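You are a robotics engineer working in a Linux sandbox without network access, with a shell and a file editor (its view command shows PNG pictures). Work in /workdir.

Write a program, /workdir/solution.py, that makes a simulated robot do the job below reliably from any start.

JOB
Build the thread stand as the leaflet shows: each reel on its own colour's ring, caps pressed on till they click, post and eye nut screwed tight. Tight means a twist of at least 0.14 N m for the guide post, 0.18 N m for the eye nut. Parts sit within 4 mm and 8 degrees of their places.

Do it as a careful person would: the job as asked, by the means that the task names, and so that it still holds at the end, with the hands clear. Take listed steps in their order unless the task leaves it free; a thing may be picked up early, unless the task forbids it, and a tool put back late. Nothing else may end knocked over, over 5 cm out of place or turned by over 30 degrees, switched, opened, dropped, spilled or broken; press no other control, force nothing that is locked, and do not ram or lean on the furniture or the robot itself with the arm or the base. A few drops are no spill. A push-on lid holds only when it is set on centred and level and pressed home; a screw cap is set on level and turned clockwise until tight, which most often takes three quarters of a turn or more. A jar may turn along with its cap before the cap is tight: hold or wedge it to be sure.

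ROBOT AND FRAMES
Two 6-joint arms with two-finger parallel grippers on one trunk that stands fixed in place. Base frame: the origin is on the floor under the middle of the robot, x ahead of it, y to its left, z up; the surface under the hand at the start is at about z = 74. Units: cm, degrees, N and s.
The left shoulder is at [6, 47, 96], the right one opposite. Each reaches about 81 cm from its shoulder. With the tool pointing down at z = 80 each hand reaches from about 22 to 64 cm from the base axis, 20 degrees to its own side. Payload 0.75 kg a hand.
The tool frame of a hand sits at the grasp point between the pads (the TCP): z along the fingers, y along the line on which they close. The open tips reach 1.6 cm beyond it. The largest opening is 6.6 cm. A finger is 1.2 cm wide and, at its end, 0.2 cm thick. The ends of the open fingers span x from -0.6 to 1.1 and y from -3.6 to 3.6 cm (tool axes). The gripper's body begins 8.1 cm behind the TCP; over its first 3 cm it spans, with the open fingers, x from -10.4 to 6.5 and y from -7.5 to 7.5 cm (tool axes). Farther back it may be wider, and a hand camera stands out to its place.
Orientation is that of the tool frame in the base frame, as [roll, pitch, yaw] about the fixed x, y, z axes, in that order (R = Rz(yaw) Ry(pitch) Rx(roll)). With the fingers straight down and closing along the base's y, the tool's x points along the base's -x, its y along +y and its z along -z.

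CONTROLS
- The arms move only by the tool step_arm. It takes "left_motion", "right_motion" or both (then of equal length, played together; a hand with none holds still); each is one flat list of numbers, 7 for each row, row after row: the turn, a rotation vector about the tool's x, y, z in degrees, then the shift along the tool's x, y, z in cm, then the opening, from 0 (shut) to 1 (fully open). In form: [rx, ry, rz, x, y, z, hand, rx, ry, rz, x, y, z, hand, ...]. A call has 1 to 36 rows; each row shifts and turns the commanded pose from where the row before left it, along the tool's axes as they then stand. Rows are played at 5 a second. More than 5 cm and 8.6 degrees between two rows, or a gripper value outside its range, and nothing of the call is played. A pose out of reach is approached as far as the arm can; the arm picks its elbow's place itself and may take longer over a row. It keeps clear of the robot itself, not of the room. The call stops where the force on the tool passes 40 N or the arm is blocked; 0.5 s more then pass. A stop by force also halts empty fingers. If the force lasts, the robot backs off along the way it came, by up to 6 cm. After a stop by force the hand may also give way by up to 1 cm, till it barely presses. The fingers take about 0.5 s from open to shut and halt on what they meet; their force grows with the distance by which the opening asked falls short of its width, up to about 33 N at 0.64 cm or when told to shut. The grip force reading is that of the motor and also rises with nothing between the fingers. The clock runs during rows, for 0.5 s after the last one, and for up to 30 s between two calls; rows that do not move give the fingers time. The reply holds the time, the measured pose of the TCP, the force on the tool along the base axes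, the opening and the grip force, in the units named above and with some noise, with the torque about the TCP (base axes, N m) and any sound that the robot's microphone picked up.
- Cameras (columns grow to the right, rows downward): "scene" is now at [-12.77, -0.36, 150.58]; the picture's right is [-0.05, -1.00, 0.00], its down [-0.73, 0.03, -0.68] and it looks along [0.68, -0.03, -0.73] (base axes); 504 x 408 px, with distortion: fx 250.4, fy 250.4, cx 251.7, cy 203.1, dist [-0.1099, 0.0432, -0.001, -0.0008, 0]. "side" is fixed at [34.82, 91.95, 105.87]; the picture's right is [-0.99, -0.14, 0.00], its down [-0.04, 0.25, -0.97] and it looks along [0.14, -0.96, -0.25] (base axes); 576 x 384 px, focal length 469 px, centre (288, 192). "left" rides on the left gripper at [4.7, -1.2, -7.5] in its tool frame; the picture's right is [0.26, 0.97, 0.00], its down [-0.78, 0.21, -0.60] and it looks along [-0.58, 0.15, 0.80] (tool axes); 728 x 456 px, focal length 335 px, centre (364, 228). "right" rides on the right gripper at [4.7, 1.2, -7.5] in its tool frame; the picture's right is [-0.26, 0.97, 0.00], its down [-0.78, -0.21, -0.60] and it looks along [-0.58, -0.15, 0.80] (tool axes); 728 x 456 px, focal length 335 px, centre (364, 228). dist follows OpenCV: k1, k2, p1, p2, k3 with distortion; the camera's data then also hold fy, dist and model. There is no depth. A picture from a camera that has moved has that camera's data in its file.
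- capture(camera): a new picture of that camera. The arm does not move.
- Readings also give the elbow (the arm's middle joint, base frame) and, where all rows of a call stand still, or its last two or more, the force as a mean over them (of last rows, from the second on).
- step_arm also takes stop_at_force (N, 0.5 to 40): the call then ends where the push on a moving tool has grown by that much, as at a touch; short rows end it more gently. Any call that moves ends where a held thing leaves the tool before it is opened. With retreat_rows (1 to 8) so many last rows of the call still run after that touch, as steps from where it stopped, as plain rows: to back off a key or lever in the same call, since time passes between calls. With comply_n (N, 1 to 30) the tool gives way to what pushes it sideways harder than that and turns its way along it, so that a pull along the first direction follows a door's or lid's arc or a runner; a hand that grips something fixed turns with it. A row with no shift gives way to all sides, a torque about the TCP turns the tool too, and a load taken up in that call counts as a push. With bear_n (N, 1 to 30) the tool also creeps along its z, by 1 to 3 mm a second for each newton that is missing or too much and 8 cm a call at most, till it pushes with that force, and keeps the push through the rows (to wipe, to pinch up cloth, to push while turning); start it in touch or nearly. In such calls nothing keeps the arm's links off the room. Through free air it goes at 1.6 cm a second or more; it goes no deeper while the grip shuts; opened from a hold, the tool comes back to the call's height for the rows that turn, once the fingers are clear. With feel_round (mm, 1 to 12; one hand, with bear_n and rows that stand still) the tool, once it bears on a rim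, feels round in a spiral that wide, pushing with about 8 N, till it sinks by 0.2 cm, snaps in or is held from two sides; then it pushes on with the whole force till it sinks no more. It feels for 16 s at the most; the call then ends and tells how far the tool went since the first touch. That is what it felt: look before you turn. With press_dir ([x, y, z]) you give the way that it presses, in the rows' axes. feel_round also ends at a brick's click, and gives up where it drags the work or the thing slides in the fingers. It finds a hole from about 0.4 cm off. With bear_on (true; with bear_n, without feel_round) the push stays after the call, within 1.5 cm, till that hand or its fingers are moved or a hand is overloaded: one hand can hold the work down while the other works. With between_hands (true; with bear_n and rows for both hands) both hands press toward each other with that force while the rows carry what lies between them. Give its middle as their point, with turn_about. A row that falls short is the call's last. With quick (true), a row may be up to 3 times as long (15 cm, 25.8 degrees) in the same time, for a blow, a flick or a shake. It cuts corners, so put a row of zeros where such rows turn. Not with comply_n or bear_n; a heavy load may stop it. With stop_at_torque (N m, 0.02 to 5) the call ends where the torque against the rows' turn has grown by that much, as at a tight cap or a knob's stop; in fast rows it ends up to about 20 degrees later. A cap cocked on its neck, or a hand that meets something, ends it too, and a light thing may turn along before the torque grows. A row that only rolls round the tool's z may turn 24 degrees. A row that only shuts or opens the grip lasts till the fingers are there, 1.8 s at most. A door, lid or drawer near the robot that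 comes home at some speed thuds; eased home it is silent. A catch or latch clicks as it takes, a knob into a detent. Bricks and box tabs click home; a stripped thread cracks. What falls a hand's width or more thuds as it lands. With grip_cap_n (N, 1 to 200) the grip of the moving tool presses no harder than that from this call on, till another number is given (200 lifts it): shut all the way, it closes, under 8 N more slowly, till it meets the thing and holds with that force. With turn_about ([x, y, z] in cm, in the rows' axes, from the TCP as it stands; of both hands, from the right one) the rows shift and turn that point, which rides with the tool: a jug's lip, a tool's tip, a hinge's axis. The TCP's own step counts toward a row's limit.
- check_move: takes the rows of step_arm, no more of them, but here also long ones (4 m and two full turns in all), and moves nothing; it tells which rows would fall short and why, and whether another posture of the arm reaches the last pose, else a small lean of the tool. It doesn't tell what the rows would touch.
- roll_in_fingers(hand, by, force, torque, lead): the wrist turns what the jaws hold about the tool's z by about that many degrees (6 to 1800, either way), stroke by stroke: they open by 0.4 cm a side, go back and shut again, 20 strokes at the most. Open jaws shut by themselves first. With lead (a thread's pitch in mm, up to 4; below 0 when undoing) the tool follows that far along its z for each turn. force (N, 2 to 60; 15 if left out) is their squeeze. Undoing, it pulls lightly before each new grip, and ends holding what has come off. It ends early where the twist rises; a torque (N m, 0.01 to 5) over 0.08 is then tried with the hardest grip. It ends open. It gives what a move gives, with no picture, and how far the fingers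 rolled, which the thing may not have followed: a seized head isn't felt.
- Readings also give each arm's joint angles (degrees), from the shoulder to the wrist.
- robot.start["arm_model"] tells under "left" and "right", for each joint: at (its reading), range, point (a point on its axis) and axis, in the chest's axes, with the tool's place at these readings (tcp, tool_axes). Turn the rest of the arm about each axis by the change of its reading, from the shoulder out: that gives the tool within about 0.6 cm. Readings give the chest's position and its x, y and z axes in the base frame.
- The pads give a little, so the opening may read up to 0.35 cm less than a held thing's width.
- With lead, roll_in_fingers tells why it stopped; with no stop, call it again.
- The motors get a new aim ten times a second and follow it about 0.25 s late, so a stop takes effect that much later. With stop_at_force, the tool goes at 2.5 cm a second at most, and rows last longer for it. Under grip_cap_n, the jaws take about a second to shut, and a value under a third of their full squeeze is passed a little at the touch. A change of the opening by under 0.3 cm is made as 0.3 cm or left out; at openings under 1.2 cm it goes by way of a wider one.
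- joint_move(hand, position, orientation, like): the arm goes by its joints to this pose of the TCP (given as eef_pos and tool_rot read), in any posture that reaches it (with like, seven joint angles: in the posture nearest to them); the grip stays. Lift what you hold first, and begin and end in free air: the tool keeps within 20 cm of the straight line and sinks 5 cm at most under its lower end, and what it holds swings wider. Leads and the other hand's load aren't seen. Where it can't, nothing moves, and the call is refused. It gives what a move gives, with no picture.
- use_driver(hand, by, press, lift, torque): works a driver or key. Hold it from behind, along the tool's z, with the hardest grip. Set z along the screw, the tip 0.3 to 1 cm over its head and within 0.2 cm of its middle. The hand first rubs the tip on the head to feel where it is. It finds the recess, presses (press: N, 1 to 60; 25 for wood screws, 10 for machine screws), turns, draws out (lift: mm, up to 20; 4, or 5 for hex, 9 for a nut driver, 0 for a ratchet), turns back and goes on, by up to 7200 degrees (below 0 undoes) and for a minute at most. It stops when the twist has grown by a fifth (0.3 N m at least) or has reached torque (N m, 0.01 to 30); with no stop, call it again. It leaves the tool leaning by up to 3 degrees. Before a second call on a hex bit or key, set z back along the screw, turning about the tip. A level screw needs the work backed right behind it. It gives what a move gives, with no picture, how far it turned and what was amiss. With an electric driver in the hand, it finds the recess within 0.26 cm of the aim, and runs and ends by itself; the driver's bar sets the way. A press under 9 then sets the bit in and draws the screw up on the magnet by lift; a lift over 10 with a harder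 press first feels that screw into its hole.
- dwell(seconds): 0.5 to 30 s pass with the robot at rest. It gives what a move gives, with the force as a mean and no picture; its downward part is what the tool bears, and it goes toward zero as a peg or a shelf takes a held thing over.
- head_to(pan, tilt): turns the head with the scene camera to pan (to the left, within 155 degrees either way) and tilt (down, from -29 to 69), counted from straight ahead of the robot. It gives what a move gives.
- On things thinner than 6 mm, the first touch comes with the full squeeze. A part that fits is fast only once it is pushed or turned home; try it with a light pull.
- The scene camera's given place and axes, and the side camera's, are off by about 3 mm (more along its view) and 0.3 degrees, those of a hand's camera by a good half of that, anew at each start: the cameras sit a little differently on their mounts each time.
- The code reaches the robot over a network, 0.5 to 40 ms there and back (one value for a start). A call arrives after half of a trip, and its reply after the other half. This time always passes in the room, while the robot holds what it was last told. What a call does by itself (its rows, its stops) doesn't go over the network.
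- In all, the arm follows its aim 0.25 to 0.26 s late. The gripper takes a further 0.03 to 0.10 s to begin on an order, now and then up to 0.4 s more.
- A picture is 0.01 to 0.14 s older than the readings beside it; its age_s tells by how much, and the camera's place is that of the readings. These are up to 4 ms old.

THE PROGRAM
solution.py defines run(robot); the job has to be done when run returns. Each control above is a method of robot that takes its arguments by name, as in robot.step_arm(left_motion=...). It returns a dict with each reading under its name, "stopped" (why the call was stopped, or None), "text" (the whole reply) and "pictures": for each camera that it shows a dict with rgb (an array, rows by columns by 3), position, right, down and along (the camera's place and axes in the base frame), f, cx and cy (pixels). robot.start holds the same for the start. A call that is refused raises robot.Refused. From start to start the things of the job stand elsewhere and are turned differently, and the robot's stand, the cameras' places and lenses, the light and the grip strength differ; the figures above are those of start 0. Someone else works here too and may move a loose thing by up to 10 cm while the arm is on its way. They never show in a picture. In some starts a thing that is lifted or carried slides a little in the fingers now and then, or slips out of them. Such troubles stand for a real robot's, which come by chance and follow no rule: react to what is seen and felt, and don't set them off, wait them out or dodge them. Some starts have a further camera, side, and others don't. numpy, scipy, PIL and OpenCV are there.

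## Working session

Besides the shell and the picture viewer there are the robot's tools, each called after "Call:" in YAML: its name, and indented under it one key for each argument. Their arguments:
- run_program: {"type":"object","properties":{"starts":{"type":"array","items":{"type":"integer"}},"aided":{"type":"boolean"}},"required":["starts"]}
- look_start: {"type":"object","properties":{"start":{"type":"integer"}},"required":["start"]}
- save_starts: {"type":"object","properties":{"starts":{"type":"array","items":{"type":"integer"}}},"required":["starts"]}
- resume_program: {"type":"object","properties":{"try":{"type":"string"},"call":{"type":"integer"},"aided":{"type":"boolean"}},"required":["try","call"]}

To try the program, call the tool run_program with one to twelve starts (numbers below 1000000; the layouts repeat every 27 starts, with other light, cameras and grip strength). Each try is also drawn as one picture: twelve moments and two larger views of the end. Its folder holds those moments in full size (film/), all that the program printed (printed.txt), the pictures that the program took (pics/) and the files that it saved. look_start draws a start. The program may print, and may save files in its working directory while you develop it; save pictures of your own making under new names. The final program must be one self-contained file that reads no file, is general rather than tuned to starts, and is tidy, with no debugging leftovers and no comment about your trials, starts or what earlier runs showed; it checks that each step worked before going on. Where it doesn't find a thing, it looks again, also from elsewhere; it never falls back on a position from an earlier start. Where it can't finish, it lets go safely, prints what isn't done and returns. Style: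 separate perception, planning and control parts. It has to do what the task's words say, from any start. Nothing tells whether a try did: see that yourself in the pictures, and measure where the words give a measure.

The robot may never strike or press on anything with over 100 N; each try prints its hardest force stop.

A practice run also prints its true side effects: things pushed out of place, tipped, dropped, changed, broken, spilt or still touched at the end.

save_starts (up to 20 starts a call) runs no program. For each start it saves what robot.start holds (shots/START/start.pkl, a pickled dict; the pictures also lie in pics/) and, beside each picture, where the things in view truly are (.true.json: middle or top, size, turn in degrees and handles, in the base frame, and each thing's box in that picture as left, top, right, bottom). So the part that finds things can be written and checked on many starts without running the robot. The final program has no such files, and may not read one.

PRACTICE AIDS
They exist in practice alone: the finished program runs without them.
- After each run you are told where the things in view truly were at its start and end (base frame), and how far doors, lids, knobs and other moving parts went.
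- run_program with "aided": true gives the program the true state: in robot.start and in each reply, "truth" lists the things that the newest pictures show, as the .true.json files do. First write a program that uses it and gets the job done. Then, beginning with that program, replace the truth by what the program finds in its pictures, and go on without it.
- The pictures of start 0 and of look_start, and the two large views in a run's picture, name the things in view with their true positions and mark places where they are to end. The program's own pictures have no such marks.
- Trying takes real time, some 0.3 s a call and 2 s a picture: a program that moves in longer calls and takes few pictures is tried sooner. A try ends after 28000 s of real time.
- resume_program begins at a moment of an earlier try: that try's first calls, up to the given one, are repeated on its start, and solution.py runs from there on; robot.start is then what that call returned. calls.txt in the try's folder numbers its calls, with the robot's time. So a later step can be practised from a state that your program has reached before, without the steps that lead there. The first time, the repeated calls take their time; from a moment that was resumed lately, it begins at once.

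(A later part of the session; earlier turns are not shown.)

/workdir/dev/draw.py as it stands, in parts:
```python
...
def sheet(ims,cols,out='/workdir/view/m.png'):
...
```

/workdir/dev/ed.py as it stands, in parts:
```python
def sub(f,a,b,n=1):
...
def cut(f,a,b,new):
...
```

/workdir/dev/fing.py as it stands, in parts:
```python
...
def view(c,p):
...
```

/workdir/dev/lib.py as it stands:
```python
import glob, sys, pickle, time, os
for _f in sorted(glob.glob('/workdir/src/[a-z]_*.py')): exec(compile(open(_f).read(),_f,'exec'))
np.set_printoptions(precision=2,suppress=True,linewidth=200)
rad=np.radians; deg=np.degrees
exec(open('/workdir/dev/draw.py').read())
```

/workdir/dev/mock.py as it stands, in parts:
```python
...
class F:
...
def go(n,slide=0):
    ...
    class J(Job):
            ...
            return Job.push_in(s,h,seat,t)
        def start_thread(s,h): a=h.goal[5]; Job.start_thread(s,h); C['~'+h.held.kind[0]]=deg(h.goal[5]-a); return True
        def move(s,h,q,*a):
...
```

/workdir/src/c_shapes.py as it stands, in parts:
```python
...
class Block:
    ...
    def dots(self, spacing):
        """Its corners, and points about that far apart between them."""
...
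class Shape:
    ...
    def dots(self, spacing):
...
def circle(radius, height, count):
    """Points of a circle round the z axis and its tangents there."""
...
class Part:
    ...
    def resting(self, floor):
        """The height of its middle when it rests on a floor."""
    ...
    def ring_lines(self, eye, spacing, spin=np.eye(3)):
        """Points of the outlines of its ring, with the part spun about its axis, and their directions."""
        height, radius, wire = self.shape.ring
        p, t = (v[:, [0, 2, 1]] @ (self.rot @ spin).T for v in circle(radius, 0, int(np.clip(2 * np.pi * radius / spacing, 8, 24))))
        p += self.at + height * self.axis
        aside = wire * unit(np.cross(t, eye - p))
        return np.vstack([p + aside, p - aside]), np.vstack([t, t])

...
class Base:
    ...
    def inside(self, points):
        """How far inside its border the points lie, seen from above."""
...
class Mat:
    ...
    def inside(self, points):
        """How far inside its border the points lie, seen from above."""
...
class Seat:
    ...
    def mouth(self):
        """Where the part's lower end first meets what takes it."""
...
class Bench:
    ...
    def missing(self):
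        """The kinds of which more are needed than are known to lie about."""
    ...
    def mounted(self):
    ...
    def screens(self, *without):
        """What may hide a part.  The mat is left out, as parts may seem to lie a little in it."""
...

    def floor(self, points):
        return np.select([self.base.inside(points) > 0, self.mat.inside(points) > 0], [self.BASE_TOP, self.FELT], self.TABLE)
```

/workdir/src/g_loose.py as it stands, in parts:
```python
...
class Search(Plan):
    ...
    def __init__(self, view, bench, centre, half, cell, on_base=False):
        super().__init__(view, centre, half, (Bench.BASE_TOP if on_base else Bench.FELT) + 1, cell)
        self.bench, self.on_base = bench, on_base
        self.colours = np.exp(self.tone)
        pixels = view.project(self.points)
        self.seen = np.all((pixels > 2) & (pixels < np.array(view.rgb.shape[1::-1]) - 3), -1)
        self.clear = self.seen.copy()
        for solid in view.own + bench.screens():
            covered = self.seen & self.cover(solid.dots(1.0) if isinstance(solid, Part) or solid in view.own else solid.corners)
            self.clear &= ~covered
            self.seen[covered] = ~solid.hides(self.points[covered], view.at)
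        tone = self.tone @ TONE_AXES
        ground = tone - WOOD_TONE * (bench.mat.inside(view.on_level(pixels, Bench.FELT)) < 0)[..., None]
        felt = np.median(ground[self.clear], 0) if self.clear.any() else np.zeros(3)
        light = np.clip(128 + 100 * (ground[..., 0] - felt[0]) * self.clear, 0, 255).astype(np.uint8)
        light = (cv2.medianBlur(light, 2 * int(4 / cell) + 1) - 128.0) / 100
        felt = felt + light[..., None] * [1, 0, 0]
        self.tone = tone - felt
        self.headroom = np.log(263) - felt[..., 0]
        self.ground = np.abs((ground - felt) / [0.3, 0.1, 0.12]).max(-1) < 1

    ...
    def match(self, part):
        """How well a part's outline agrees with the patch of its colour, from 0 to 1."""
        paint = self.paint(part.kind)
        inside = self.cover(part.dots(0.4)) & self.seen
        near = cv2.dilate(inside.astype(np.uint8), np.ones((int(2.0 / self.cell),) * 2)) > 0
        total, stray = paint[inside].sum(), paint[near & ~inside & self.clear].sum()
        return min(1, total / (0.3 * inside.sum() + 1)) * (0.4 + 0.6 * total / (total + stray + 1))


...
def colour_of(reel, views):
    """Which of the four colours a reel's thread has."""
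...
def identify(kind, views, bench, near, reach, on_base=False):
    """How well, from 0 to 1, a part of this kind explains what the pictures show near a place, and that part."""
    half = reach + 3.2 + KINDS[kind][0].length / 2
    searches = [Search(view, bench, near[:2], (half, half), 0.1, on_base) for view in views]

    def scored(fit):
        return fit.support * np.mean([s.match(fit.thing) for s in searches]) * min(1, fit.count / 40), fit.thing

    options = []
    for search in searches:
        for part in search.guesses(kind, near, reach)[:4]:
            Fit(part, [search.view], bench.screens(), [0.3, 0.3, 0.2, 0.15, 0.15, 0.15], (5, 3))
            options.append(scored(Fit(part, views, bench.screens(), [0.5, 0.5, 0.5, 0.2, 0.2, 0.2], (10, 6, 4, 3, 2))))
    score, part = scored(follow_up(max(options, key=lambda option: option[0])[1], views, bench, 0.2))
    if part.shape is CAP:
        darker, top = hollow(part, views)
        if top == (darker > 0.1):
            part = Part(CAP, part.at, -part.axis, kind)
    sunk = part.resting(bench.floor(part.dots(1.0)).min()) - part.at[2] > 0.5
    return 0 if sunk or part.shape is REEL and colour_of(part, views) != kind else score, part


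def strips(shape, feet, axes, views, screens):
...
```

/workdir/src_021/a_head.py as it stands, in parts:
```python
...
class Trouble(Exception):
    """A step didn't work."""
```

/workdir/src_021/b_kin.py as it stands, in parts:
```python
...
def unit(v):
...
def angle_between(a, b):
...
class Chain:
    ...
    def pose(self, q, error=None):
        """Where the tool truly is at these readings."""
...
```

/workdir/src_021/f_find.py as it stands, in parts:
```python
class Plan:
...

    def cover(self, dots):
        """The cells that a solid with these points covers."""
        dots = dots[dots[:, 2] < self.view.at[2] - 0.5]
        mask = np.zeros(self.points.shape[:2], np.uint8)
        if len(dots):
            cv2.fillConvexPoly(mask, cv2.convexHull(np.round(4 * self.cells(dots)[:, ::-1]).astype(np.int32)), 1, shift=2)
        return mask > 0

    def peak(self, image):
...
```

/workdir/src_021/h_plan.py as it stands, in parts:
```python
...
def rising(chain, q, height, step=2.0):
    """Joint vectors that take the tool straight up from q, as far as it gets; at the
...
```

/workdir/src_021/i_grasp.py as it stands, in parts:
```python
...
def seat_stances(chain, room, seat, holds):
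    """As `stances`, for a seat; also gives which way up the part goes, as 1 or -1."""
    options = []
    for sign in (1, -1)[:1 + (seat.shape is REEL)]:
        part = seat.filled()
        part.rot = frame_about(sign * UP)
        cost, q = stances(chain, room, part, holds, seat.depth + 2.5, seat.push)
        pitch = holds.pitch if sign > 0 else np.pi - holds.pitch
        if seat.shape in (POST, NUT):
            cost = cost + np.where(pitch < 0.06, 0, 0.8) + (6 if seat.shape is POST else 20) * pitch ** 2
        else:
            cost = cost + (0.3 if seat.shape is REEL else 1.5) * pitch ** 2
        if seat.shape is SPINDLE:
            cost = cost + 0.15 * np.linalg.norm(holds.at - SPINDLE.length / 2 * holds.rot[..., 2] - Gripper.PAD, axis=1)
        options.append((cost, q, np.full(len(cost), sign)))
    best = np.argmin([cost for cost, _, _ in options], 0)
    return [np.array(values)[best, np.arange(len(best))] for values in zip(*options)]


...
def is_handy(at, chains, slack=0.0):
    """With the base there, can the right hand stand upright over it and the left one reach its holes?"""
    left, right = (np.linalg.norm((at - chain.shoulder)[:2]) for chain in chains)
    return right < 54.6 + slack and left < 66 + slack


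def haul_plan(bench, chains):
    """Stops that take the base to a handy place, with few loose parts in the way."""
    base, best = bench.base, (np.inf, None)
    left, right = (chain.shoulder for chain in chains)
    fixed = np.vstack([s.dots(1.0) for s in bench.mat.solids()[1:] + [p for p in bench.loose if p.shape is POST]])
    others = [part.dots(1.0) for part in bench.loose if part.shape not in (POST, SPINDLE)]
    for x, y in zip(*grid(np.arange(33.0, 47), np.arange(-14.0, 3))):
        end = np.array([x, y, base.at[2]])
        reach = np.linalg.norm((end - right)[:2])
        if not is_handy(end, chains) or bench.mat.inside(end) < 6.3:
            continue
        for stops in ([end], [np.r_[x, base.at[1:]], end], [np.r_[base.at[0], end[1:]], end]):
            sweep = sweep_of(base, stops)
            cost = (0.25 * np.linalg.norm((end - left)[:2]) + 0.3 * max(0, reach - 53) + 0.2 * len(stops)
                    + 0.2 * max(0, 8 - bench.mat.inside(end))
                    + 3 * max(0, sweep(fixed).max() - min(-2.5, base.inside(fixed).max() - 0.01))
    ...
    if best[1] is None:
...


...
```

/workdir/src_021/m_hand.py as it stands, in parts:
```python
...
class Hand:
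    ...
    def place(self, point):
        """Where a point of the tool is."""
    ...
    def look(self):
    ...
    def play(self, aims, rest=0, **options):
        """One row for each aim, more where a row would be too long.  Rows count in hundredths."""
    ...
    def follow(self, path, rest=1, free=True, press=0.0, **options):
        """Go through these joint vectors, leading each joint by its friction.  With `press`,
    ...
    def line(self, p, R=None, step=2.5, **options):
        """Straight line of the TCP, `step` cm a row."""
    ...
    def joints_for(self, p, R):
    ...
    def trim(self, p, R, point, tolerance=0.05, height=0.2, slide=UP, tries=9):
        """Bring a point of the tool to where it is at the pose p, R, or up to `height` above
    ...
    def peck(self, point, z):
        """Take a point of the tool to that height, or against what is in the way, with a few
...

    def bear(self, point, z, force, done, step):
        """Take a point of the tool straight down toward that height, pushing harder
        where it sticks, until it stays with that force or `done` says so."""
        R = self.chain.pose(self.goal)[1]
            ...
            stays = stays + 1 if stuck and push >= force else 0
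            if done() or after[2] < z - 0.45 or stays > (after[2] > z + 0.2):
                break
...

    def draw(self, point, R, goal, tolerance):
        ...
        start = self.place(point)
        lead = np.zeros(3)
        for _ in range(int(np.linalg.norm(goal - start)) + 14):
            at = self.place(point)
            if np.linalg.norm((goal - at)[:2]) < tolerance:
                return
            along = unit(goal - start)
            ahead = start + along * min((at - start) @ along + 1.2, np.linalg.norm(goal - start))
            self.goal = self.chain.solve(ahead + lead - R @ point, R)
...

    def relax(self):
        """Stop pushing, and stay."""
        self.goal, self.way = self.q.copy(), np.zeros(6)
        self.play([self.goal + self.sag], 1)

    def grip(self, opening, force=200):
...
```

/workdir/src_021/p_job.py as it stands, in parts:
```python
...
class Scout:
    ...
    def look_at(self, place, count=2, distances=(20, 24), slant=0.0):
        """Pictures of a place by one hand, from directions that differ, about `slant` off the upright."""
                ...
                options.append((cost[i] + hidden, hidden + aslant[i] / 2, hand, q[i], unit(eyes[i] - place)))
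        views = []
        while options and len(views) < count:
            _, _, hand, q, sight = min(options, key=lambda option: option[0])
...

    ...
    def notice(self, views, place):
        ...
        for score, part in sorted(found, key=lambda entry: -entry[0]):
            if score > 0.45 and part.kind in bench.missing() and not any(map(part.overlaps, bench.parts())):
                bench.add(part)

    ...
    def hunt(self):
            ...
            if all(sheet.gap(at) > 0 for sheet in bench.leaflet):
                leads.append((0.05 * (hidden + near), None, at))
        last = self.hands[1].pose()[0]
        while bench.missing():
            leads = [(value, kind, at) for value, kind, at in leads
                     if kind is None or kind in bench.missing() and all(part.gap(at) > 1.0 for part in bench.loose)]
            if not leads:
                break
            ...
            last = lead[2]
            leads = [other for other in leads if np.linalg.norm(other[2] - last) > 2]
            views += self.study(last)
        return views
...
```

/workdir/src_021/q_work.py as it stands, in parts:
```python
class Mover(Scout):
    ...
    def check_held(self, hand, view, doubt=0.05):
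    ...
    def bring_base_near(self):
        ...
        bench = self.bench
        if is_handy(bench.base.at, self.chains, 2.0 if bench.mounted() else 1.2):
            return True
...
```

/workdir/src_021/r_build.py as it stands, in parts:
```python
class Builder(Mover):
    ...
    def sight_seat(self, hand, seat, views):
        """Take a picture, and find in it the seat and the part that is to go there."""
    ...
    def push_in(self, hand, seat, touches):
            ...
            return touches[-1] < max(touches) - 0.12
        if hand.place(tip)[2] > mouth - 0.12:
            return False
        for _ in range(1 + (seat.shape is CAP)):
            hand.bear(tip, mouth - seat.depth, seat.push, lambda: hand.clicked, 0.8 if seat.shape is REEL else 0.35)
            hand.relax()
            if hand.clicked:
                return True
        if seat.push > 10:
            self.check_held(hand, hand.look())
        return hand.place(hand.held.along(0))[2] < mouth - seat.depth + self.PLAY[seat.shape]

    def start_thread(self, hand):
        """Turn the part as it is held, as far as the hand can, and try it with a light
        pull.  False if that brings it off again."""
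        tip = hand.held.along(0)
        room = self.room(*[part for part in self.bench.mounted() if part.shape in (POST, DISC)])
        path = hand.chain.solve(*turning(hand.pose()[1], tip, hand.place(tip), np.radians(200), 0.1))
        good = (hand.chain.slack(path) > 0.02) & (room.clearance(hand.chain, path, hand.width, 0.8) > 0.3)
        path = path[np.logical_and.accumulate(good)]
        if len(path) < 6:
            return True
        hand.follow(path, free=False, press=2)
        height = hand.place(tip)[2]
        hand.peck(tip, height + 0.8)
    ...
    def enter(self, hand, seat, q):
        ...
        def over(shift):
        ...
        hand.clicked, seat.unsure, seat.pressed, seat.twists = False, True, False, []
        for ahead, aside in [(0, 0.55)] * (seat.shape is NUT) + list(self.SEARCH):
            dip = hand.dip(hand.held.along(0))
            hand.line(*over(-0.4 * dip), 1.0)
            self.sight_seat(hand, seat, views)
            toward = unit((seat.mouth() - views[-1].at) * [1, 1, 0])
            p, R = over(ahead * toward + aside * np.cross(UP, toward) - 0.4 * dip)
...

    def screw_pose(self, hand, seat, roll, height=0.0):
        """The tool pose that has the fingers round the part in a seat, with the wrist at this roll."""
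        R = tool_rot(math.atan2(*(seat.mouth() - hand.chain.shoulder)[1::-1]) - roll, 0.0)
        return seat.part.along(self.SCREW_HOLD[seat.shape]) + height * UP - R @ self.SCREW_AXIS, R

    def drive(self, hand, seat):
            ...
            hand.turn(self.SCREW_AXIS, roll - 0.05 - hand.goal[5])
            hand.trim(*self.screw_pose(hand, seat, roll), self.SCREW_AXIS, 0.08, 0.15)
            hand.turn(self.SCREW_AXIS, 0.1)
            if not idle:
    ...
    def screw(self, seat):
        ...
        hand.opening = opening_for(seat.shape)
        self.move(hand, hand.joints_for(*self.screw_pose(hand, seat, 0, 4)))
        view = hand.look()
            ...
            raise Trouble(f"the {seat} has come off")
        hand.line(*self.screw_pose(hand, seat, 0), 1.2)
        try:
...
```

```bash
cd /workdir && cat dev/harness.py dev/ed.py dev/build.py dev/lint.py; cat dev/devsol.py; nproc; free -g
```

```text
exec(open('/workdir/dev/lib.py').read())
import traceback,time,resource
T0=time.time(); TRUTH=[]; SEEN={}
class Rec:
    def __init__(s,robot): s.r=robot; s.start=robot.start; s.Refused=robot.Refused; s.n=0; s.truth=None; s.time=0; s.log=[]; s.limit=1e9
    wall=1e9; job=None
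    def watch(s,truth):
        TRUTH.append((s.n,s.time,truth))
        for t in truth:
            if not isinstance(t,dict) or 'centre' not in t: continue
            c=np.array(t['centre']); old=SEEN.setdefault(t['name'],[])
            if all(np.linalg.norm(c-o)>0.8 for o in old):
                old.append(c); near=bool(s.job) and any(np.linalg.norm(h.pose()[0]-c)<10 and h.held for h in s.job.hands)
                if not near and s.job and len(s.job.album)>8 and s.job.bench.base.inside(c)<0 and all(np.linalg.norm(p.at-c)>0.8 for p in s.job.bench.loose+s.job.bench.lost): log('      TRUTH #%d'%s.n,t['name'],c.tolist(),t.get('tilt'))
    def __getattr__(s,n):
        def f(**k):
            r=getattr(s.r,n)(**k); s.n+=1
            if n!='capture':
                s.time=r['time']
                x=[l for l in r['text'].split('\n') if not l.startswith(('left_','right_','chest','head','time','left joints','right joints'))]
                if x or r['stopped']: log('   #%d'%s.n,n,r['stopped'],str(x)[:200])
                if s.time>getattr(s,'limit'): raise SystemExit('time limit')
                if time.time()-T0>s.wall: raise SystemExit('wall limit')
            elif r.get('truth'):
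                try: s.watch(r['truth'])
                except Exception as e: log('watch',repr(e))
            if n!='capture' and r.get('truth') and TRUTH[-1:] and r['truth']!=TRUTH[-1][2] or n!='capture' and r.get('truth') and not TRUTH:
                try: s.watch(r['truth'])
                except Exception as e: log('watch',repr(e))
            return r
        return f
def fmt(v): return '['+' '.join('%.2f'%x for x in v)+']'
def dump(w,name):
    r=w.robot; w.robot=None
    for h in w.hands: h.robot=None; h.reply={k:v for k,v in h.reply.items() if k not in('pictures','truth')}
    al=w.album; w.album=[]
    def plain(o):
        if isinstance(o,Shape): return ('shape',o.name)
        if isinstance(o,type) and o.__module__ not in('numpy','builtins') or isinstance(o,type) and o.__name__ in globals(): return ('class',o.__name__)
    class P(pickle.Pickler):
        def persistent_id(s,o): return plain(o)
    P(open(name,'wb')).dump((r.n,{k:v for k,v in w.__dict__.items() if not callable(v)}))
    w.robot=r; w.album=al
    for h in w.hands: h.robot=r
def undump(name,r,cls):
    class U(pickle.Unpickler):
        def persistent_load(s,i): return globals()[i[1].upper()] if i[0]=='shape' else globals().get(i[1]) or getattr(np.random,i[1])
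    n,d=U(open(name,'rb')).load(); w=cls.__new__(cls); w.__dict__.update(d); w.robot=r
    for h in w.hands:
        h.robot=r
        if 'aim' in h.__dict__: h.command=h.chain.ideal_pose(h.__dict__.pop('aim'))
    if r: r.n=n
    return w
SHOTS=[]
def shot(view,things,solids,text,**k):
    SHOTS.append(overlay(view,things,solids,size=260,text=text,**k))
def flush():
    for i in range(0,len(SHOTS),30): sheet(SHOTS[i:i+30],6,'sheet%d.jpg'%(i//30))
def instrument(r):
    g=globals()
    def wrap(cls,name,before=None,after=None):
        f=getattr(cls,name)
        def h(self,*a,**k):
            if before: before(self,*a)
            out=f(self,*a,**k)
            if after: after(self,out,*a)
            return out
        setattr(cls,name,h)
    def lean(c,q): return int(deg(math.acos(min(1,-c.pose(q)[1][2,2]))))
    def pitch(h): return int(deg(math.atan2(-h.axis[0],-h.axis[2])))
    T=lambda:'#%d t%d'%(r.n,r.time); S={}
    def parts(ps): return [(p.kind,p.at.round(1).tolist(),int(deg(math.acos(np.clip(p.axis[2],-1,1))))) for p in ps]
    wrap(Scout,'find_bench',lambda s:setattr(r,'job',s))
    wrap(Scout,'relocate_base',None,lambda s,o:log(T(),'relocated',fmt(s.bench.base.at),'%.1f'%deg(s.bench.base.yaw)))
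    wrap(Mover,'take',lambda s,h,p,hold,q,room:log(T(),'take',p.kind,h.side,fmt(p.at),fmt(p.axis),'lean',lean(h.chain,q),'pitch',pitch(hold),'hold',fmt(hold.at)),
         lambda s,o,h,*a:log('    held',fmt(h.held.at),pitch(h.held),'w',h.width))
    wrap(Mover,'set_down',lambda s,h,rest,q:log(T(),'set_down',fmt(rest.at),fmt(rest.axis),'lean',lean(h.chain,q)),lambda s,o,*a:log('    left',parts(s.bench.loose[-1:])))
    wrap(Scout,'study',lambda s,p:S.update(l=list(s.bench.loose)),lambda s,o,p:log(T(),'study',fmt(p),len(o),'+',parts([x for x in s.bench.loose if x not in S['l']]),'-',parts([x for x in S['l'] if x not in s.bench.loose]),'missing',s.bench.missing()))
    wrap(Scout,'survey',None,lambda s,o:(log(T(),'surveyed'),dump(s,'surveyed.pkl')))
    wrap(Mover,'haul',lambda s,st:log(T(),'haul',fmt(s.bench.base.at),[fmt(x) for x in st]),lambda s,o,st:log('    base',fmt(s.bench.base.at)))
    wrap(Builder,'install',lambda s,seat:dump(s,'at_%d.pkl'%r.n))
    wrap(Builder,'enter',lambda s,h,seat,q:(S.update(n=0),log(T(),'enter',seat,'lean',lean(h.chain,q))),lambda s,o,h,seat,q:STAT.append((seat.shape.name[:3],S['n'])))
    wrap(Builder,'screw',lambda s,seat:log(T(),'screw',seat,'lift %.2f'%(seat.part.at[2]-seat.filled().at[2])))
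    wrap(Builder,'stroke',lambda s,h,sh,f,pr:(S.update(sh=sh),log('   ',T(),'stroke',fmt(h.place(s.SCREW_AXIS)),'idle %.2f'%np.median(f),end='')),lambda s,o,h,*a:log(' ->',o,'j6 %.0f'%deg(h.q[5]),'w',h.width))
    wrap(Hand,'twist',None,lambda s,o,*a:(a or S.get('tw')!=r.n) and (S.update(tw=r.n),log(' %s%.2f'%('*'*bool(a),o)+(yaw() if S.get('tight') else ''),end='')))
    def yaw():
        d={x['name']:x for x in TRUTH[-1][2]} if TRUTH else {}
        try: return '/%d'%((d['eye nut']['yaw']-d['guide post']['yaw'] if S.get('sh') is NUT else d['guide post']['yaw']-d['thread stand base']['yaw'])%360)
        except Exception: return ''
    wrap(Builder,'tighten',lambda s,h,l,idle:(S.update(tight=1),log('    TIGHTEN idle %.2f'%idle,end='')),lambda s,o,h,*a:(S.update(tight=0),log(' peak %.2f grip %.0f'%(o,h.reply[h.side+'_gripper_force']))))
    def threaded(s,o,h): log('      thread',o,'j6 %.0f -> %.0f'%(S['j6'],deg(h.q[5])),'pull %.2f'%(h.pose()[0][2]-S.get('z0',0)))
    wrap(Builder,'start_thread',lambda s,h:S.update(j6=deg(h.q[5])),threaded)
    wrap(Hand,'peck',lambda h,*a:S.update(z0=h.pose()[0][2]))
    def undo(s):
        seat=s.bench.seats[-1]; h=s.hands[1]; h.opening=opening_for(NUT); S.update(tight=1,sh=NUT)
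        s.move(h,h.joints_for(*s.screw_pose(h,seat,0,4))); fit=seen_in(seat,[h.look()]); seat.part.at[:2]=fit.thing.at[:2]
        h.line(*s.screw_pose(h,seat,0),1.2); h.trim(*s.screw_pose(h,seat,0),s.SCREW_AXIS,0.08,0.15); log('UNDO',end=''); h.turn(s.SCREW_AXIS,-0.1); h.twist(4); h.grip(0)
        for k in range(36):
            h.turn(s.SCREW_AXIS,-rad(1 if k<14 else 2.5)); h.twist()
        log(''); h.relax(); h.grip(4); s.draw_back(h,seat.part)
    if UNDO: wrap(Job,'build',None,lambda s,o:undo(s))
    wrap(Job,'recover',lambda s:log(T(),'recover',[(h.side,h.width,h.held and h.held.kind) for h in s.hands]))
    wrap(Hand,'trim',None,lambda s,o,*a:o or log('      trim failed',T()))
    def rel(h,seat):
        e=h.place(h.held.along(0))-seat.mouth(); ra=unit((seat.mouth()-h.chain.shoulder)*[1,1,0]); return 'r %.2f t %.2f z %.2f'%(e@ra,e@np.cross(UP,ra),e[2])
    wrap(Builder,'push_in',lambda s,h,seat,rim:(S.update(seat=seat,n=S.get('n',0)+1),log('   ',T(),'hover',rel(h,seat),end='')),lambda s,o,h,seat,rim:(log(' | end',rel(h,seat),o,'sunk %.2f'%(max(rim)-rim[-1]) if rim else ''),S.update(seat=None)))
    wrap(Hand,'peck',None,lambda h,o,*a:S.get('seat') and log(' | peck',rel(h,S['seat']),end=''))
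    wrap(Hand,'bear',None,lambda h,o,*a:log(' | bear',rel(h,S['seat']),'Fz %.0f'%h.force[2],end=''))
    def sighted(s,o,h,seat,views):
        if len(views)==2: shot(views[-1],[h.held.placed(*views[-1].chain.pose(views[-1].q)),seat.host.part if seat.host else s.bench.base],[],'#%d %s'%(r.n,seat.kind),centre=seat.mouth(),w=int(3*335/np.linalg.norm(seat.mouth()-views[-1].at)))
    wrap(Builder,'sight_seat',None,sighted)
    hi=g['held_in']
    def held_in(view,held,*a):
        out=hi(view,held,*a); d=out.at-held.at
        if np.abs(d).max()>0.15 or out is held or angle_between(out.axis,held.axis)>0.07: log('      in hand',T(),'UNSEEN' if out is held else 'moved',fmt(d),'%.1f deg'%deg(angle_between(out.axis,held.axis))); shot(view,[out.placed(*view.chain.pose(view.q))],[],'#%d held'%r.n)
        return out
    g['held_in']=held_in
    fu=g['follow_up']
    def follow_up(part,views,bench,*a):
        out=fu(part,views,bench,*a)
        if not a and (not out.clear or np.linalg.norm(part.at-out.thing.at)>0.45): log('      follow_up',part.kind,'%.2f/%d'%(out.support,out.count),fmt(out.thing.at-part.at)); shot(views[-1],[out.thing],bench.screens(part),'#%d follow %.2f'%(r.n,out.support))
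        return out
    g['follow_up']=follow_up
    si=g['seen_in']
    def seen_in(seat,views):
        out=si(seat,views); log('    seen',seat,'%.2f/%d'%(out.support,out.count),fmt(out.thing.at-seat.filled().at),'%.1f'%deg(angle_between(out.thing.axis,UP)))
        if out.support<0.55 or not out.clear: shot(views[-1],[out.thing],seat.bench.screens(seat.part),'#%d seen %.2f'%(r.n,out.support))
        return out
    g['seen_in']=seen_in
STAT=[]; LOG=[]; UNDO=False
def log(*a,end='\n'): LOG.append(' '.join(map(str,a))+end)
def devrun(robot,body=None,limit=2200,wall=5400):
    import builtins
    r=Rec(robot); r.limit=robot.start['time']+limit; r.wall=wall; instrument(r)
    def both(*a): builtins.print('#%d t%d'%(r.n,r.time),' '.join(map(str,a))[:330]); log('!!!',*a)
    globals()['print']=both
    try: (body or REAL)(r)
    except BaseException: (log(traceback.format_exc()),both(traceback.format_exc()[-300:]))
    flush(); open('log.txt','w').write(''.join(LOG)); pickle.dump(TRUTH,open('truth.pkl','wb')); both('tries',''.join('%s%d'%(x[0][0],x[1]) for x in STAT),'wall %d cpu %d rss %d'%(time.time()-T0,time.process_time(),resource.getrusage(0).ru_maxrss/1000))
REAL=run
import json
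from PIL import Image
def loadview(f,C,width=4):
    p={k:(np.array(v) if isinstance(v,list) else v) for k,v in json.load(open(f)).items()}; p['rgb']=np.array(Image.open(f[:-4]+'png').convert('RGB')); side=f[:-5].split('_')[-1]
    if side not in C: return View(p,p['position'],picture_axes(p))
    c=C[side]; R=picture_axes(p)@c.eye_rot.T; return HandView(p,c,c.ideal_joints(p['position']-R@c.eye_at,R),width)
def sub(f,a,b,n=1):
    f='/workdir/src/'+f.replace('.py','')+'.py'; s=open(f).read(); assert s.count(a)==n,(f,a,s.count(a)); open(f,'w').write(s.replace(a,b))
def cut(f,a,b,new):
    f='/workdir/src/'+f.replace('.py','')+'.py'; s=open(f).read(); i=s.index(a); j=s.index(b,i) if b else len(s); open(f,'w').write(s[:i]+new+s[j:])
import glob
open('/workdir/solution.py','w').write(''.join(open(f).read() for f in sorted(glob.glob('/workdir/src/[a-z]_*.py'))))
import ast,builtins,glob,sys
src=''.join(open(f).read() for f in sorted(glob.glob('/workdir/src/[a-z]_*.py'))); t=ast.parse(src)
bound=set(dir(builtins)); attrs=set(); used=set(); defs=set()
for n in ast.walk(t):
    if isinstance(n,(ast.FunctionDef,ast.ClassDef)): bound.add(n.name); defs.add(n.name)
    elif isinstance(n,ast.arg): bound.add(n.arg)
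    elif isinstance(n,ast.alias): bound.add((n.asname or n.name).split('.')[0]); defs.add((n.asname or n.name).split('.')[0])
    elif isinstance(n,ast.ExceptHandler) and n.name: bound.add(n.name)
    elif isinstance(n,ast.Name):
        (used if isinstance(n.ctx,ast.Load) else bound).add(n.id)
        if not isinstance(n.ctx,ast.Load): defs.add(n.id)
    elif isinstance(n,ast.Attribute): (attrs if isinstance(n.ctx,ast.Load) else defs).add(n.attr)
print('undefined',used-bound); print('unused',{d for d in defs-used-attrs if not d.startswith('_')})
own={n.attr for n in ast.walk(t) if isinstance(n,ast.Attribute) and isinstance(n.value,ast.Name) and n.value.id in('self','hand','bench','seat','part','fit','view','chain','job','relay','room','holds')}
print('unknown attrs',own-defs); print('lines',src.count('\n'),'long',[i+1 for i,l in enumerate(src.split('\n')) if len(l)>130])
exec(open('/workdir/dev/harness.py').read())
def run(robot): devrun(robot)
2
               total        used        free      shared  buff/cache   available
Mem:               3           0           3           0           0           3
Swap:              0           0           0
```

```bash
cd /workdir && cp -r src src_021b && cat > /tmp/e1.py <<'EOF'
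exec(open('/workdir/dev/ed.py').read())
sub('g_loose','''        self.clear = self.seen.copy()
        for solid in view.own + bench.screens():
            covered = self.seen & self.cover(solid.dots(1.0) if isinstance(solid, Part) or solid in view.own else solid.corners)
''','''        for solid in view.own:
            self.seen &= ~self.cover(solid.dots(1.0), 0.6)
        self.clear = self.seen & bench.on_table(self.points)
        for solid in bench.screens():
            covered = self.seen & self.cover(solid.dots(1.0) if isinstance(solid, Part) else solid.corners)
''')
sub('f_find','''    def cover(self, dots):
        """The cells that a solid with these points covers."""''','''    def cover(self, dots, margin=0.0):
        """The cells that a solid with these points covers, and those within a margin of them."""''')
sub('f_find','''        return mask > 0
''','''        return cv2.dilate(mask, np.ones((2 * round(margin / self.cell) + 1,) * 2)) > 0
''')
sub('g_loose','''        near = cv2.dilate(inside.astype(np.uint8), np.ones((int(2.0 / self.cell),) * 2)) > 0
''','''        near = self.cover(part.dots(0.4), 1.0)
''')
sub('c_shapes','''    def floor(self, points):''','''    def on_table(self, points):
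        """Do the points lie behind the table's near edge, which runs along the mat's?"""
        return (points - self.mat.at) @ self.mat.rot[:, 0] > -Mat.HALF[0] - 5

    def floor(self, points):''')
sub('g_loose','''    sunk = part.resting(bench.floor(part.dots(1.0)).min()) - part.at[2] > 0.5
    return 0 if sunk or part.shape is REEL and colour_of(part, views) != kind else score, part
''','''    sunk = part.resting(bench.floor(part.dots(1.0)).min()) - part.at[2] > 0.5
    printed = any(sheet.gap(part.at) < 0.3 for sheet in bench.leaflet)
    return 0 if sunk or printed or part.shape is REEL and colour_of(part, views) != kind else score, part
''')
sub('p_job','score > 0.45 and part.kind','score > 0.48 and part.kind')
sub('p_job','''leads.append((0.05 * (hidden + near), None, at))''','''leads.append((0.01 + 0.04 * (hidden + near), None, at))''')
sub('p_job','''            leads = [(value, kind, at) for value, kind, at in leads
                     if kind is None or kind in bench.missing() and all(part.gap(at) > 1.0 for part in bench.loose)]
''','''            leads = [(value, kind, at) for value, kind, at in leads if value > 0
                     and (kind is None or kind in bench.missing() and all(part.gap(at) > 1.0 for part in bench.loose))]
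''')
sub('p_job','''            leads = [other for other in leads if np.linalg.norm(other[2] - last) > 2]
''','''            leads = [(value if np.linalg.norm(at - last) > 2 else 0.3 * value - 0.03, kind, at) for value, kind, at in leads]
''')
sub('p_job','''        views = []
        while options and len(views) < count:''','''        if not options and distances[0] < 34:
            return self.look_at(place, count, np.add(distances, 8), slant)
        views = []
        while options and len(views) < count:''')
# caps
sub('i_grasp','''        else:
            cost = cost + (0.3 if seat.shape is REEL else 1.5) * pitch ** 2
''','''        elif seat.shape is CAP:
            cost = cost + np.where(pitch < 0.62, 4 * pitch ** 2, np.inf)
        else:
            cost = cost + (0.3 if seat.shape is REEL else 1.5) * pitch ** 2
''')
cut('r_build','''        if hand.place(tip)[2] > mouth - 0.12:''','''    def start_thread''','''        if hand.place(tip)[2] > mouth - 0.12:
            return False
        if seat.shape is CAP:
            return self.click_on(hand, seat)
        hand.bear(tip, mouth - seat.depth, seat.push, 0.8 if seat.shape is REEL else 0.35)
        p, R = hand.pose()
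        hand.relax()
        if seat.push > 10 and not hand.clicked:
            self.check_held(hand, hand.look())
        return hand.clicked or (p + R @ hand.held.along(0))[2] < mouth - seat.depth + self.PLAY[seat.shape]

    def click_on(self, hand, seat):
        """Press a cap on, with the whole force only once it sits well down over its spindle's tip."""
        tip, home = hand.held.along(0), seat.mouth()[2] - seat.depth
        if hand.place(tip)[2] > home + self.PLAY[CAP]:
            hand.bear(tip, home, 4, 0.35)
        for _ in range(2):
            if hand.place(tip)[2] < home + self.PLAY[CAP] and not hand.clicked:
                hand.bear(tip, home, seat.push, 0.35)
                hand.relax()
        return hand.clicked

''')
sub('m_hand','''    def bear(self, point, z, force, done, step):
        """Take a point of the tool straight down toward that height, pushing harder
        where it sticks, until it stays with that force or `done` says so."""''','''    def bear(self, point, z, force, step):
        """Take a point of the tool straight down toward that height, pushing harder
        where it sticks, until it stays with that force or a click is heard."""''')
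sub('m_hand','if done() or after[2]','if self.clicked or after[2]')
sub('r_build','''        for ahead, aside in [(0, 0.55)] * (seat.shape is NUT) + list(self.SEARCH):
            dip = hand.dip(hand.held.along(0))
            hand.line(*over(-0.4 * dip), 1.0)
            self.sight_seat(hand, seat, views)
''','''        taken = hand.held
        for ahead, aside in [(0, 0.55)] * (seat.shape is NUT) + list(self.SEARCH):
            dip = hand.dip(hand.held.along(0))
            hand.line(*over(-0.4 * dip), 1.0)
            self.sight_seat(hand, seat, views)
            if angle_between(hand.held.axis, taken.axis) > 0.3:
                raise Trouble(f"the {seat.shape.name} has turned in the fingers")
''')
# relax
sub('m_hand','''        """Stop pushing, and stay."""
        self.goal, self.way = self.q.copy(), np.zeros(6)
        self.play([self.goal + self.sag], 1)
''','''        """Stop pushing, and stay; the shoulder leans on its friction, so as not to lift."""
        self.goal, self.way = self.q.copy(), 0.7 * np.eye(6)[1]
        self.play([self.goal + self.sag + self.FRICTION * self.way], 1)
''')
# draw
sub('m_hand','''        lead = np.zeros(3)
        for _ in range(int(np.linalg.norm(goal - start)) + 14):
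            at = self.place(point)
            if np.linalg.norm((goal - at)[:2]) < tolerance:
                return
            along = unit(goal - start)
''','''        lead, along = np.zeros(3), unit(goal - start)
        for _ in range(int(np.linalg.norm(goal - start)) + 14):
            at = self.place(point)
            if np.linalg.norm((goal - at)[:2]) < (tolerance if (goal - at) @ along > 0 else 1.5):
                return
''')
sub('i_grasp','right < 54.6 + slack','right < 54 + slack')
sub('i_grasp','0.3 * max(0, reach - 53)','0.6 * max(0, reach - 52.5)')
sub('q_work','2.0 if bench.mounted() else 1.2','2.0 if bench.mounted() else 0.8')
# screw
sub('r_build','''    def screw_pose(self, hand, seat, roll, height=0.0):''','''    def screw_pose(self, hand, seat, roll):''')
sub('r_build','''self.SCREW_HOLD[seat.shape]) + height * UP - R @ self.SCREW_AXIS, R
''','''self.SCREW_HOLD[seat.shape]) - R @ self.SCREW_AXIS, R

    def screw_way(self, hand, seat):
        """Joint vectors that bring the fingers down round the part in a seat."""
        return rising(hand.chain, hand.joints_for(*self.screw_pose(hand, seat, 0)), 4, 1.2)[::-1]
''')
sub('r_build','self.move(hand, hand.joints_for(*self.screw_pose(hand, seat, 0, 4)))','self.move(hand, self.screw_way(hand, seat)[0])',2)
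sub('r_build','hand.line(*self.screw_pose(hand, seat, 0), 1.2)','hand.follow(self.screw_way(hand, seat))')
sub('r_build','''            hand.trim(*self.screw_pose(hand, seat, roll), self.SCREW_AXIS, 0.08, 0.15)
''','''            if not hand.trim(*self.screw_pose(hand, seat, roll), self.SCREW_AXIS, 0.08, 0.15):
                hand.peck(self.SCREW_AXIS, seat.part.along(self.SCREW_HOLD[seat.shape])[2])
''')
sub('c_shapes','''        p, t = (v[:, [0, 2, 1]] @ (self.rot @ spin).T for v in circle(radius, 0, int(np.clip(2 * np.pi * radius / spacing, 8, 24))))
''','''        count = int(np.clip(2 * np.pi * radius / spacing, 8, 24))
        p, t = (v[:, [0, 2, 1]] @ (self.rot @ spin).T for v in circle(radius, 0, count))
''')
EOF
python /tmp/e1.py && python dev/lint.py; grep -h "hover" runs/021*/log.txt 2>/dev/null | head -3; ls; cat dev/mock.py | head -80
```

```text
undefined set()
unused {'run'}
unknown attrs set()
lines 2516 long [1890]
    #125 t309 hover r 0.16 t 0.06 z 0.57 | peck r -0.00 t 0.03 z -0.21 | bear r -0.14 t 0.05 z -1.58 Fz 14 | end r 0.02 t 0.01 z -1.17 True 
    #157 t351 hover r 0.13 t -0.02 z 0.38 | peck r -0.03 t 0.00 z -0.37 | bear r -0.13 t 0.04 z -1.46 Fz 10 | end r 0.01 t 0.01 z -1.39 True 
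    #189 t393 hover r 0.01 t 0.01 z 0.36 | peck r -0.03 t 0.05 z -0.17 | bear r -0.11 t 0.00 z -1.53 Fz 13 | end r 0.03 t 0.02 z -1.42 True 
dev
pics
runs
shots
solution.py
src
src_019
src_020
src_021
src_021b
start0
view
exec(open('/workdir/dev/harness.py').read())
exec(open('/workdir/dev/p1.py').read().split('def lean(')[0])
import types
class Mock:
    class Refused(Exception): pass
    def __init__(s,st):
        s.start=st; s.r={k:v for k,v in st.items() if k!='pictures'}; s.c={x:Chain(st,x) for x in SIDES}
        s.cmd={x:tool_reading(st,x) for x in SIDES}; s.q={x:s.c[x].ideal_joints(*s.cmd[x]) for x in SIDES}; s.grip=0.72; s.tw=0.1; s.floor=None
    def step_arm(s,**k):
        side='left' if 'left_motion' in k else 'right'; rows=np.reshape(k[side+'_motion'],(-1,7)); c=s.c[side]; p,R=s.cmd[side]; text=''
        assert 1<=len(rows)<=36; m=3 if k.get('quick') else 1
        for row in rows:
            assert np.linalg.norm(row[:3])<=8.6*m and np.linalg.norm(row[3:6])<=5*m and 0<=row[6]<=1,row
            p,R=p+R@row[3:6],R@exp_rot(rad(row[:3])); a=c.ideal_joints(p,R); s.q[side]=np.clip(s.q[side],a-Hand.FRICTION,a+Hand.FRICTION)
            if np.linalg.norm(c.ideal_pose(a)[0]-p)>0.3: text='out of reach'
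        s.cmd[side]=(p,R); P,Q=c.ideal_pose(s.q[side])
        if text: s.cmd[side]=(P,Q)
        s.r=dict(s.r,**{side+'_eef_pos':P,side+'_tool_rot':Rotation.from_matrix(Q).as_euler('xyz',degrees=True),side+'_grip_width':6.6*row[6] or s.grip,side+'_moment':-s.tw*Q[:,2],'text':text,'time':s.r['time']+0.2*len(rows)+0.5})
        return s.r
class F:
    def __init__(s,t,*a): s.thing=t; s.support=0.9; s.count=200; s.clear=True
def go(n,slide=0):
    chains,B=layout(n); st=pickle.load(open(f'/workdir/shots/{n}/start.pkl','rb')); m=Mock(st); g=globals(); rng=np.random.default_rng(n+100*slide); C=collections.Counter()
    for p in B.loose if slide>1 else ():
        for _ in range(30 if p.shape not in (SPINDLE,POST) and rng.random()<0.4 else 0):
            q=Part(p.shape,p.at+rng.uniform(2,10)*level(rng.uniform(0,7)),rot_z(rng.normal()*0.5)@p.axis,p.kind); d=q.dots(0.5); fl=B.floor(d)
            if np.ptp(fl)>0 or q.at[0]<26: continue
            q.at[2]+=fl[0]-d[:,2].min()
            if Room(B.solids(p)).above(np.c_[d[:,:2],fl],1.0).min()>-0.1: p.at,p.rot=q.at,q.rot; break
    class J(Job):
        def find_bench(s):
            s.bench=B
            for h in s.hands: h.follow(between(h.chain,h.goal,s.parked(h)))
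        def survey(s): return True
        def refit_base(s,v): pass
        def relocate_base(s): pass
        def study(s,p): log('study'); return []
        def hunt(s): raise SystemExit('hunt')
        def take(s,h,p,*a): m.grip=2*p.shape.radius-0.1; C[p.kind]+=1; Job.take(s,h,p,*a); m.grip=0.72 if not B.mounted() and False else m.grip
        def haul(s,st): m.grip=0.72; Job.haul(s,st)
        def stroke(s,h,sh,*a): C['st']+=1; m.tw=0.1 if C['st']%5 else 0.33; o=Job.stroke(s,h,sh,*a); m.tw=0.1; return o
        def tighten(s,*a): m.tw=0.33; o=Job.tighten(s,*a); m.tw=0.1; return o
        def push_in(s,h,seat,t):
            if t: t.append(t[0]+0.3)
            return Job.push_in(s,h,seat,t)
        def start_thread(s,h): a=h.goal[5]; Job.start_thread(s,h); C['~'+h.held.kind[0]]=deg(h.goal[5]-a); return True
        def move(s,h,q,*a):
            try: Job.move(s,h,q,*a)
            except Trouble:
                R=s.airspace(); sys.stdout.write('NOWAY %s %s from %s lean %d to %s lean %d ups %s\n'%(h.side,h.held and h.held.kind,h.pose()[0],deg(math.acos(-h.pose()[1][2,2])),h.chain.pose(q)[0],deg(math.acos(-h.chain.pose(q)[1][2,2])),[[(int(h.chain.pose(l[-1])[0][2]),round(float(R.clearance(h.chain,l[-1:],4,1.0,h.held)[0]),1)) for l in (rising(h.chain,x,k) for k in (0,5,13,22))] for x in (h.goal,q)])); raise
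    Hand.look=lambda h:types.SimpleNamespace(at=h.chain.eye(h.q)[0],q=h.q,chain=h.chain)
    def held_in(v,held,doubt):
        if slide and doubt>0.1:
            T=rot_y(rng.normal()*0.07*(0.3 if held.shape is POST else 1)); return Part(held.shape,Gripper.PAD+T@(held.at-Gripper.PAD)+rng.normal(size=3)*[0.08,0,0.08],T@held.axis,held.kind)
        return held
    g.update(Fit=F,follow_up=lambda p,v,b,*a:F(rested(p,b,p.at+UP) or p),held_in=held_in,seen_in=lambda seat,v:F(seat.filled()))
    out=[]; g['print']=lambda *a:out.append(' '.join(map(str,a))[9:70]); t=time.process_time(); j=J(m)
    try: j.build(); j.persist(j.leave,until=np.inf)
    except (Trouble,SystemExit) as e: out.append('GIVEUP %s'%e)
    sys.stdout.write('%d t%d cpu%d rss%d takes %s %s\n'%(n,m.r['time'],time.process_time()-t,resource.getrusage(0).ru_maxrss/1000,' '.join('%s%d'%(k[:2],v) for k,v in C.items()),out)); sys.stdout.flush()
for n in eval(sys.argv[1]): go(n,int(sys.argv[2]))
```

```bash
cd /workdir && for d in runs/021* runs/020*; do awk '/enter /{s=$0} /hover/{if (s ~ /cap on/) print}' $d/log.txt | sed 's/  */ /g' | sed 's/ r -\?[0-9.]* t -\?[0-9.]*//g' | cut -c1-110; done | head -90; grep -A1 -h "heard" runs/021_start299/log.txt | head -20 | cut -c1-200
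```

```text
 #462 t788 hover z 0.51 | peck z -0.62 #468 step_arm None ['heard: snap']
 #500 t844 hover z 0.45 | peck z -0.32 #507 step_arm None ['heard: snap']
 #528 t893 hover z 0.43 | peck z -0.56 #534 step_arm None ['heard: snap']
 #558 t936 hover z 0.58 | peck z -0.51 #566 step_arm None ['heard: snap']
 #642 t1149 hover z 0.52 | peck z -0.40 #648 step_arm None ['heard: snap']
 #674 t1193 hover z 0.47 | peck z -0.55 #683 step_arm None ['heard: snap']
 #708 t1242 hover z 0.55 | peck z -0.01 | end z -0.01 False 
 #719 t1256 hover z 0.54 | peck z -0.65 #726 step_arm None ['heard: snap']
 #774 t1357 hover z 0.34 | peck z -0.38 #781 step_arm None ['heard: snap']
 #499 t866 hover z 0.38 | peck z -0.29 #506 step_arm None ['heard: snap']
 #562 t957 hover z 0.52 | peck z -0.51 #569 step_arm None ['heard: snap']
 #597 t1010 hover z 0.42 | peck z -0.55 #605 step_arm None ['heard: snap']
 #629 t1056 hover z 0.36 | peck z -0.37 #636 step_arm None ['heard: snap']
 #410 t734 hover z 0.44 | peck z -0.48 #419 step_arm None ['heard: snap']
 #444 t783 hover z 0.59 | peck z -0.49 #453 step_arm None ['heard: snap']
 #485 t853 hover z 0.38 | peck z -0.57 #492 step_arm None ['heard: snap']
 #552 t974 hover z 0.58 | peck z -0.22 #560 step_arm None ['heard: snap']
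 #470 t843 hover z 0.26 | peck z -0.28 #477 step_arm None ['heard: snap']
 #501 t890 hover z 0.43 | peck z -0.61 #508 step_arm None ['heard: snap']
 #535 t941 hover z 0.46 | peck z -0.67 #541 step_arm None ['heard: snap']
 #562 t980 hover z 0.41 | peck z -0.24 #570 step_arm None ['heard: snap']
 #581 t1077 hover z 0.50 | peck z -0.57 #588 step_arm None ['heard: snap']
 #613 t1125 hover z 0.33 | peck z -0.52 #619 step_arm None ['heard: snap']
 #646 t1174 hover z 0.36 | peck z -0.46 #653 step_arm None ['heard: snap']
 #678 t1221 hover z 0.31 | peck z -0.17 | bear z -1.27 Fz 23 | bear z -1.28 Fz 2 in hand #692 t1234 moved [-0.
 #602 t1642 hover z 0.23 | peck z -0.17 #610 step_arm None ['heard: snap']
 #634 t1690 hover z 0.33 | peck z -0.28 #642 step_arm None ['heard: snap']
 #663 t1733 hover z 0.34 | peck z -0.61 #670 step_arm None ['heard: snap']
 #696 t1780 hover z 0.26 | peck z -0.43 #703 step_arm None ['heard: snap']
 #642 t1037 hover z 0.34 | peck z -0.55 #650 step_arm None ['heard: snap']
 #675 t1085 hover z 0.32 | peck z -0.23 #683 step_arm None ['heard: snap']
 #708 t1129 hover z 0.53 | peck z -0.51 #715 step_arm None ['heard: snap']
 #740 t1177 hover z 0.44 | peck z -0.65 #747 step_arm None ['heard: snap']
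 #591 t1733 hover z 0.20 | peck z -0.34 #599 step_arm None ['heard: snap']
 #625 t1783 hover z 0.18 | peck z -0.06 | end z -0.06 False 
 #636 t1796 hover z 0.46 | peck z -0.58 #644 step_arm None ['heard: snap']
 #664 t1834 hover z 0.43 | peck z -0.74 #670 step_arm None ['heard: snap']
 #693 t1882 hover z 0.37 | peck z -0.66 #699 step_arm None ['heard: snap']
 #480 t847 hover z 0.34 | peck z -0.19 #488 step_arm None ['heard: snap']
 #516 t899 hover z 0.39 | peck z -0.62 #522 step_arm None ['heard: snap']
 #543 t941 hover z 0.45 | peck z -0.48 #550 step_arm None ['heard: snap']
 #593 t1036 hover z 0.23 | peck z -0.43 #598 step_arm None ['heard: snap']
 #519 t1006 hover z 0.43 | peck z -0.47 #526 step_arm None ['heard: snap']
 #549 t1047 hover z 0.37 | peck z -0.53 #556 step_arm None ['heard: snap']
 #581 t1096 hover z 0.53 | peck z -0.14 #588 step_arm None ['heard: snap']
 #635 t1193 hover z 0.32 | peck z -0.68 #643 step_arm None ["left hand out of reach, approached as far as the 
 #703 t1316 hover z 0.48 | peck z -0.38 #711 step_arm None ['heard: snap']
 #489 t891 hover z 0.35 | peck z -0.60 #496 step_arm None ['heard: snap']
 #515 t930 hover z 0.49 | peck z -0.21 | bear z -1.09 Fz 29 | bear z -1.47 Fz 26 in hand #540 t954 moved [-0.0
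 #564 t991 hover z 0.57 | peck z -0.61 #571 step_arm None ['heard: snap']
 #635 t1122 hover z 0.42 | peck z -0.26 #644 step_arm None ['heard: snap']
 #545 t969 hover z 0.56 | peck z -0.24 #554 step_arm None ['heard: snap']
 #571 t1003 hover z 0.41 | peck z -0.58 #578 step_arm None ['heard: snap']
 #598 t1042 hover z 0.40 | peck z -0.57 #605 step_arm None ['heard: snap']
 #648 t1129 hover z 0.31 | peck z -0.35 #657 step_arm None ["left hand out of reach, approached as far as the 
 #720 t1259 hover z 0.26 | peck z -0.43 #727 step_arm None ['heard: snap']
 #450 t799 hover z 0.55 | peck z -0.44 #456 step_arm None ['heard: snap']
 #492 t868 hover z 0.22 | peck z -0.29 #501 step_arm None ['heard: snap']
 #523 t913 hover z 0.52 | peck z -0.69 #529 step_arm None ['heard: snap']
 #554 t961 hover z 0.37 | peck z -0.72 #560 step_arm None ['heard: snap']
 #409 t742 hover z 0.59 | peck z -0.61 #416 step_arm None ['heard: snap']
 #446 t801 hover z 0.38 | peck z -0.39 #454 step_arm None ['heard: snap']
 #477 t849 hover z 0.40 | peck z -0.49 #484 step_arm None ['heard: snap']
 #526 t939 hover z 0.51 | peck z -0.51 #531 step_arm None ['heard: snap']
 #447 t866 hover z 0.49 | peck z -0.61 #453 step_arm None ['heard: snap']
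 #476 t907 hover z 0.31 | peck z -0.39 #484 step_arm None ['heard: snap']
 #505 t947 hover z 0.45 | peck z -0.59 #511 step_arm None ['heard: snap']
 #545 t1009 hover z 0.21 | peck z -0.43 #553 step_arm None ['heard: snap']
    #470 t843 hover r -0.06 t -0.05 z 0.26 | peck r -0.19 t 0.01 z -0.28   #477 step_arm None ['heard: snap']
 | bear r -0.11 t -0.01 z -0.98 Fz 14 | end r -0.12 t 0.02 z -0.79 True 
--
    #501 t890 hover r 0.04 t 0.06 z 0.43 | peck r -0.20 t 0.00 z -0.61   #508 step_arm None ['heard: snap']
 | bear r -0.24 t -0.03 z -1.07 Fz 17 | end r -0.19 t -0.01 z -1.06 True 
--
    #535 t941 hover r 0.10 t 0.03 z 0.46 | peck r -0.11 t 0.01 z -0.67   #541 step_arm None ['heard: snap']
 | bear r -0.11 t 0.28 z -0.96 Fz 15 | end r -0.11 t 0.29 z -0.93 True 
--
    #562 t980 hover r 0.03 t 0.01 z 0.41 | peck r -0.02 t -0.05 z -0.24   #570 step_arm None ['heard: snap']
 | bear r -0.17 t -0.08 z -1.08 Fz 17 | end r -0.05 t -0.05 z -0.78 True 
```

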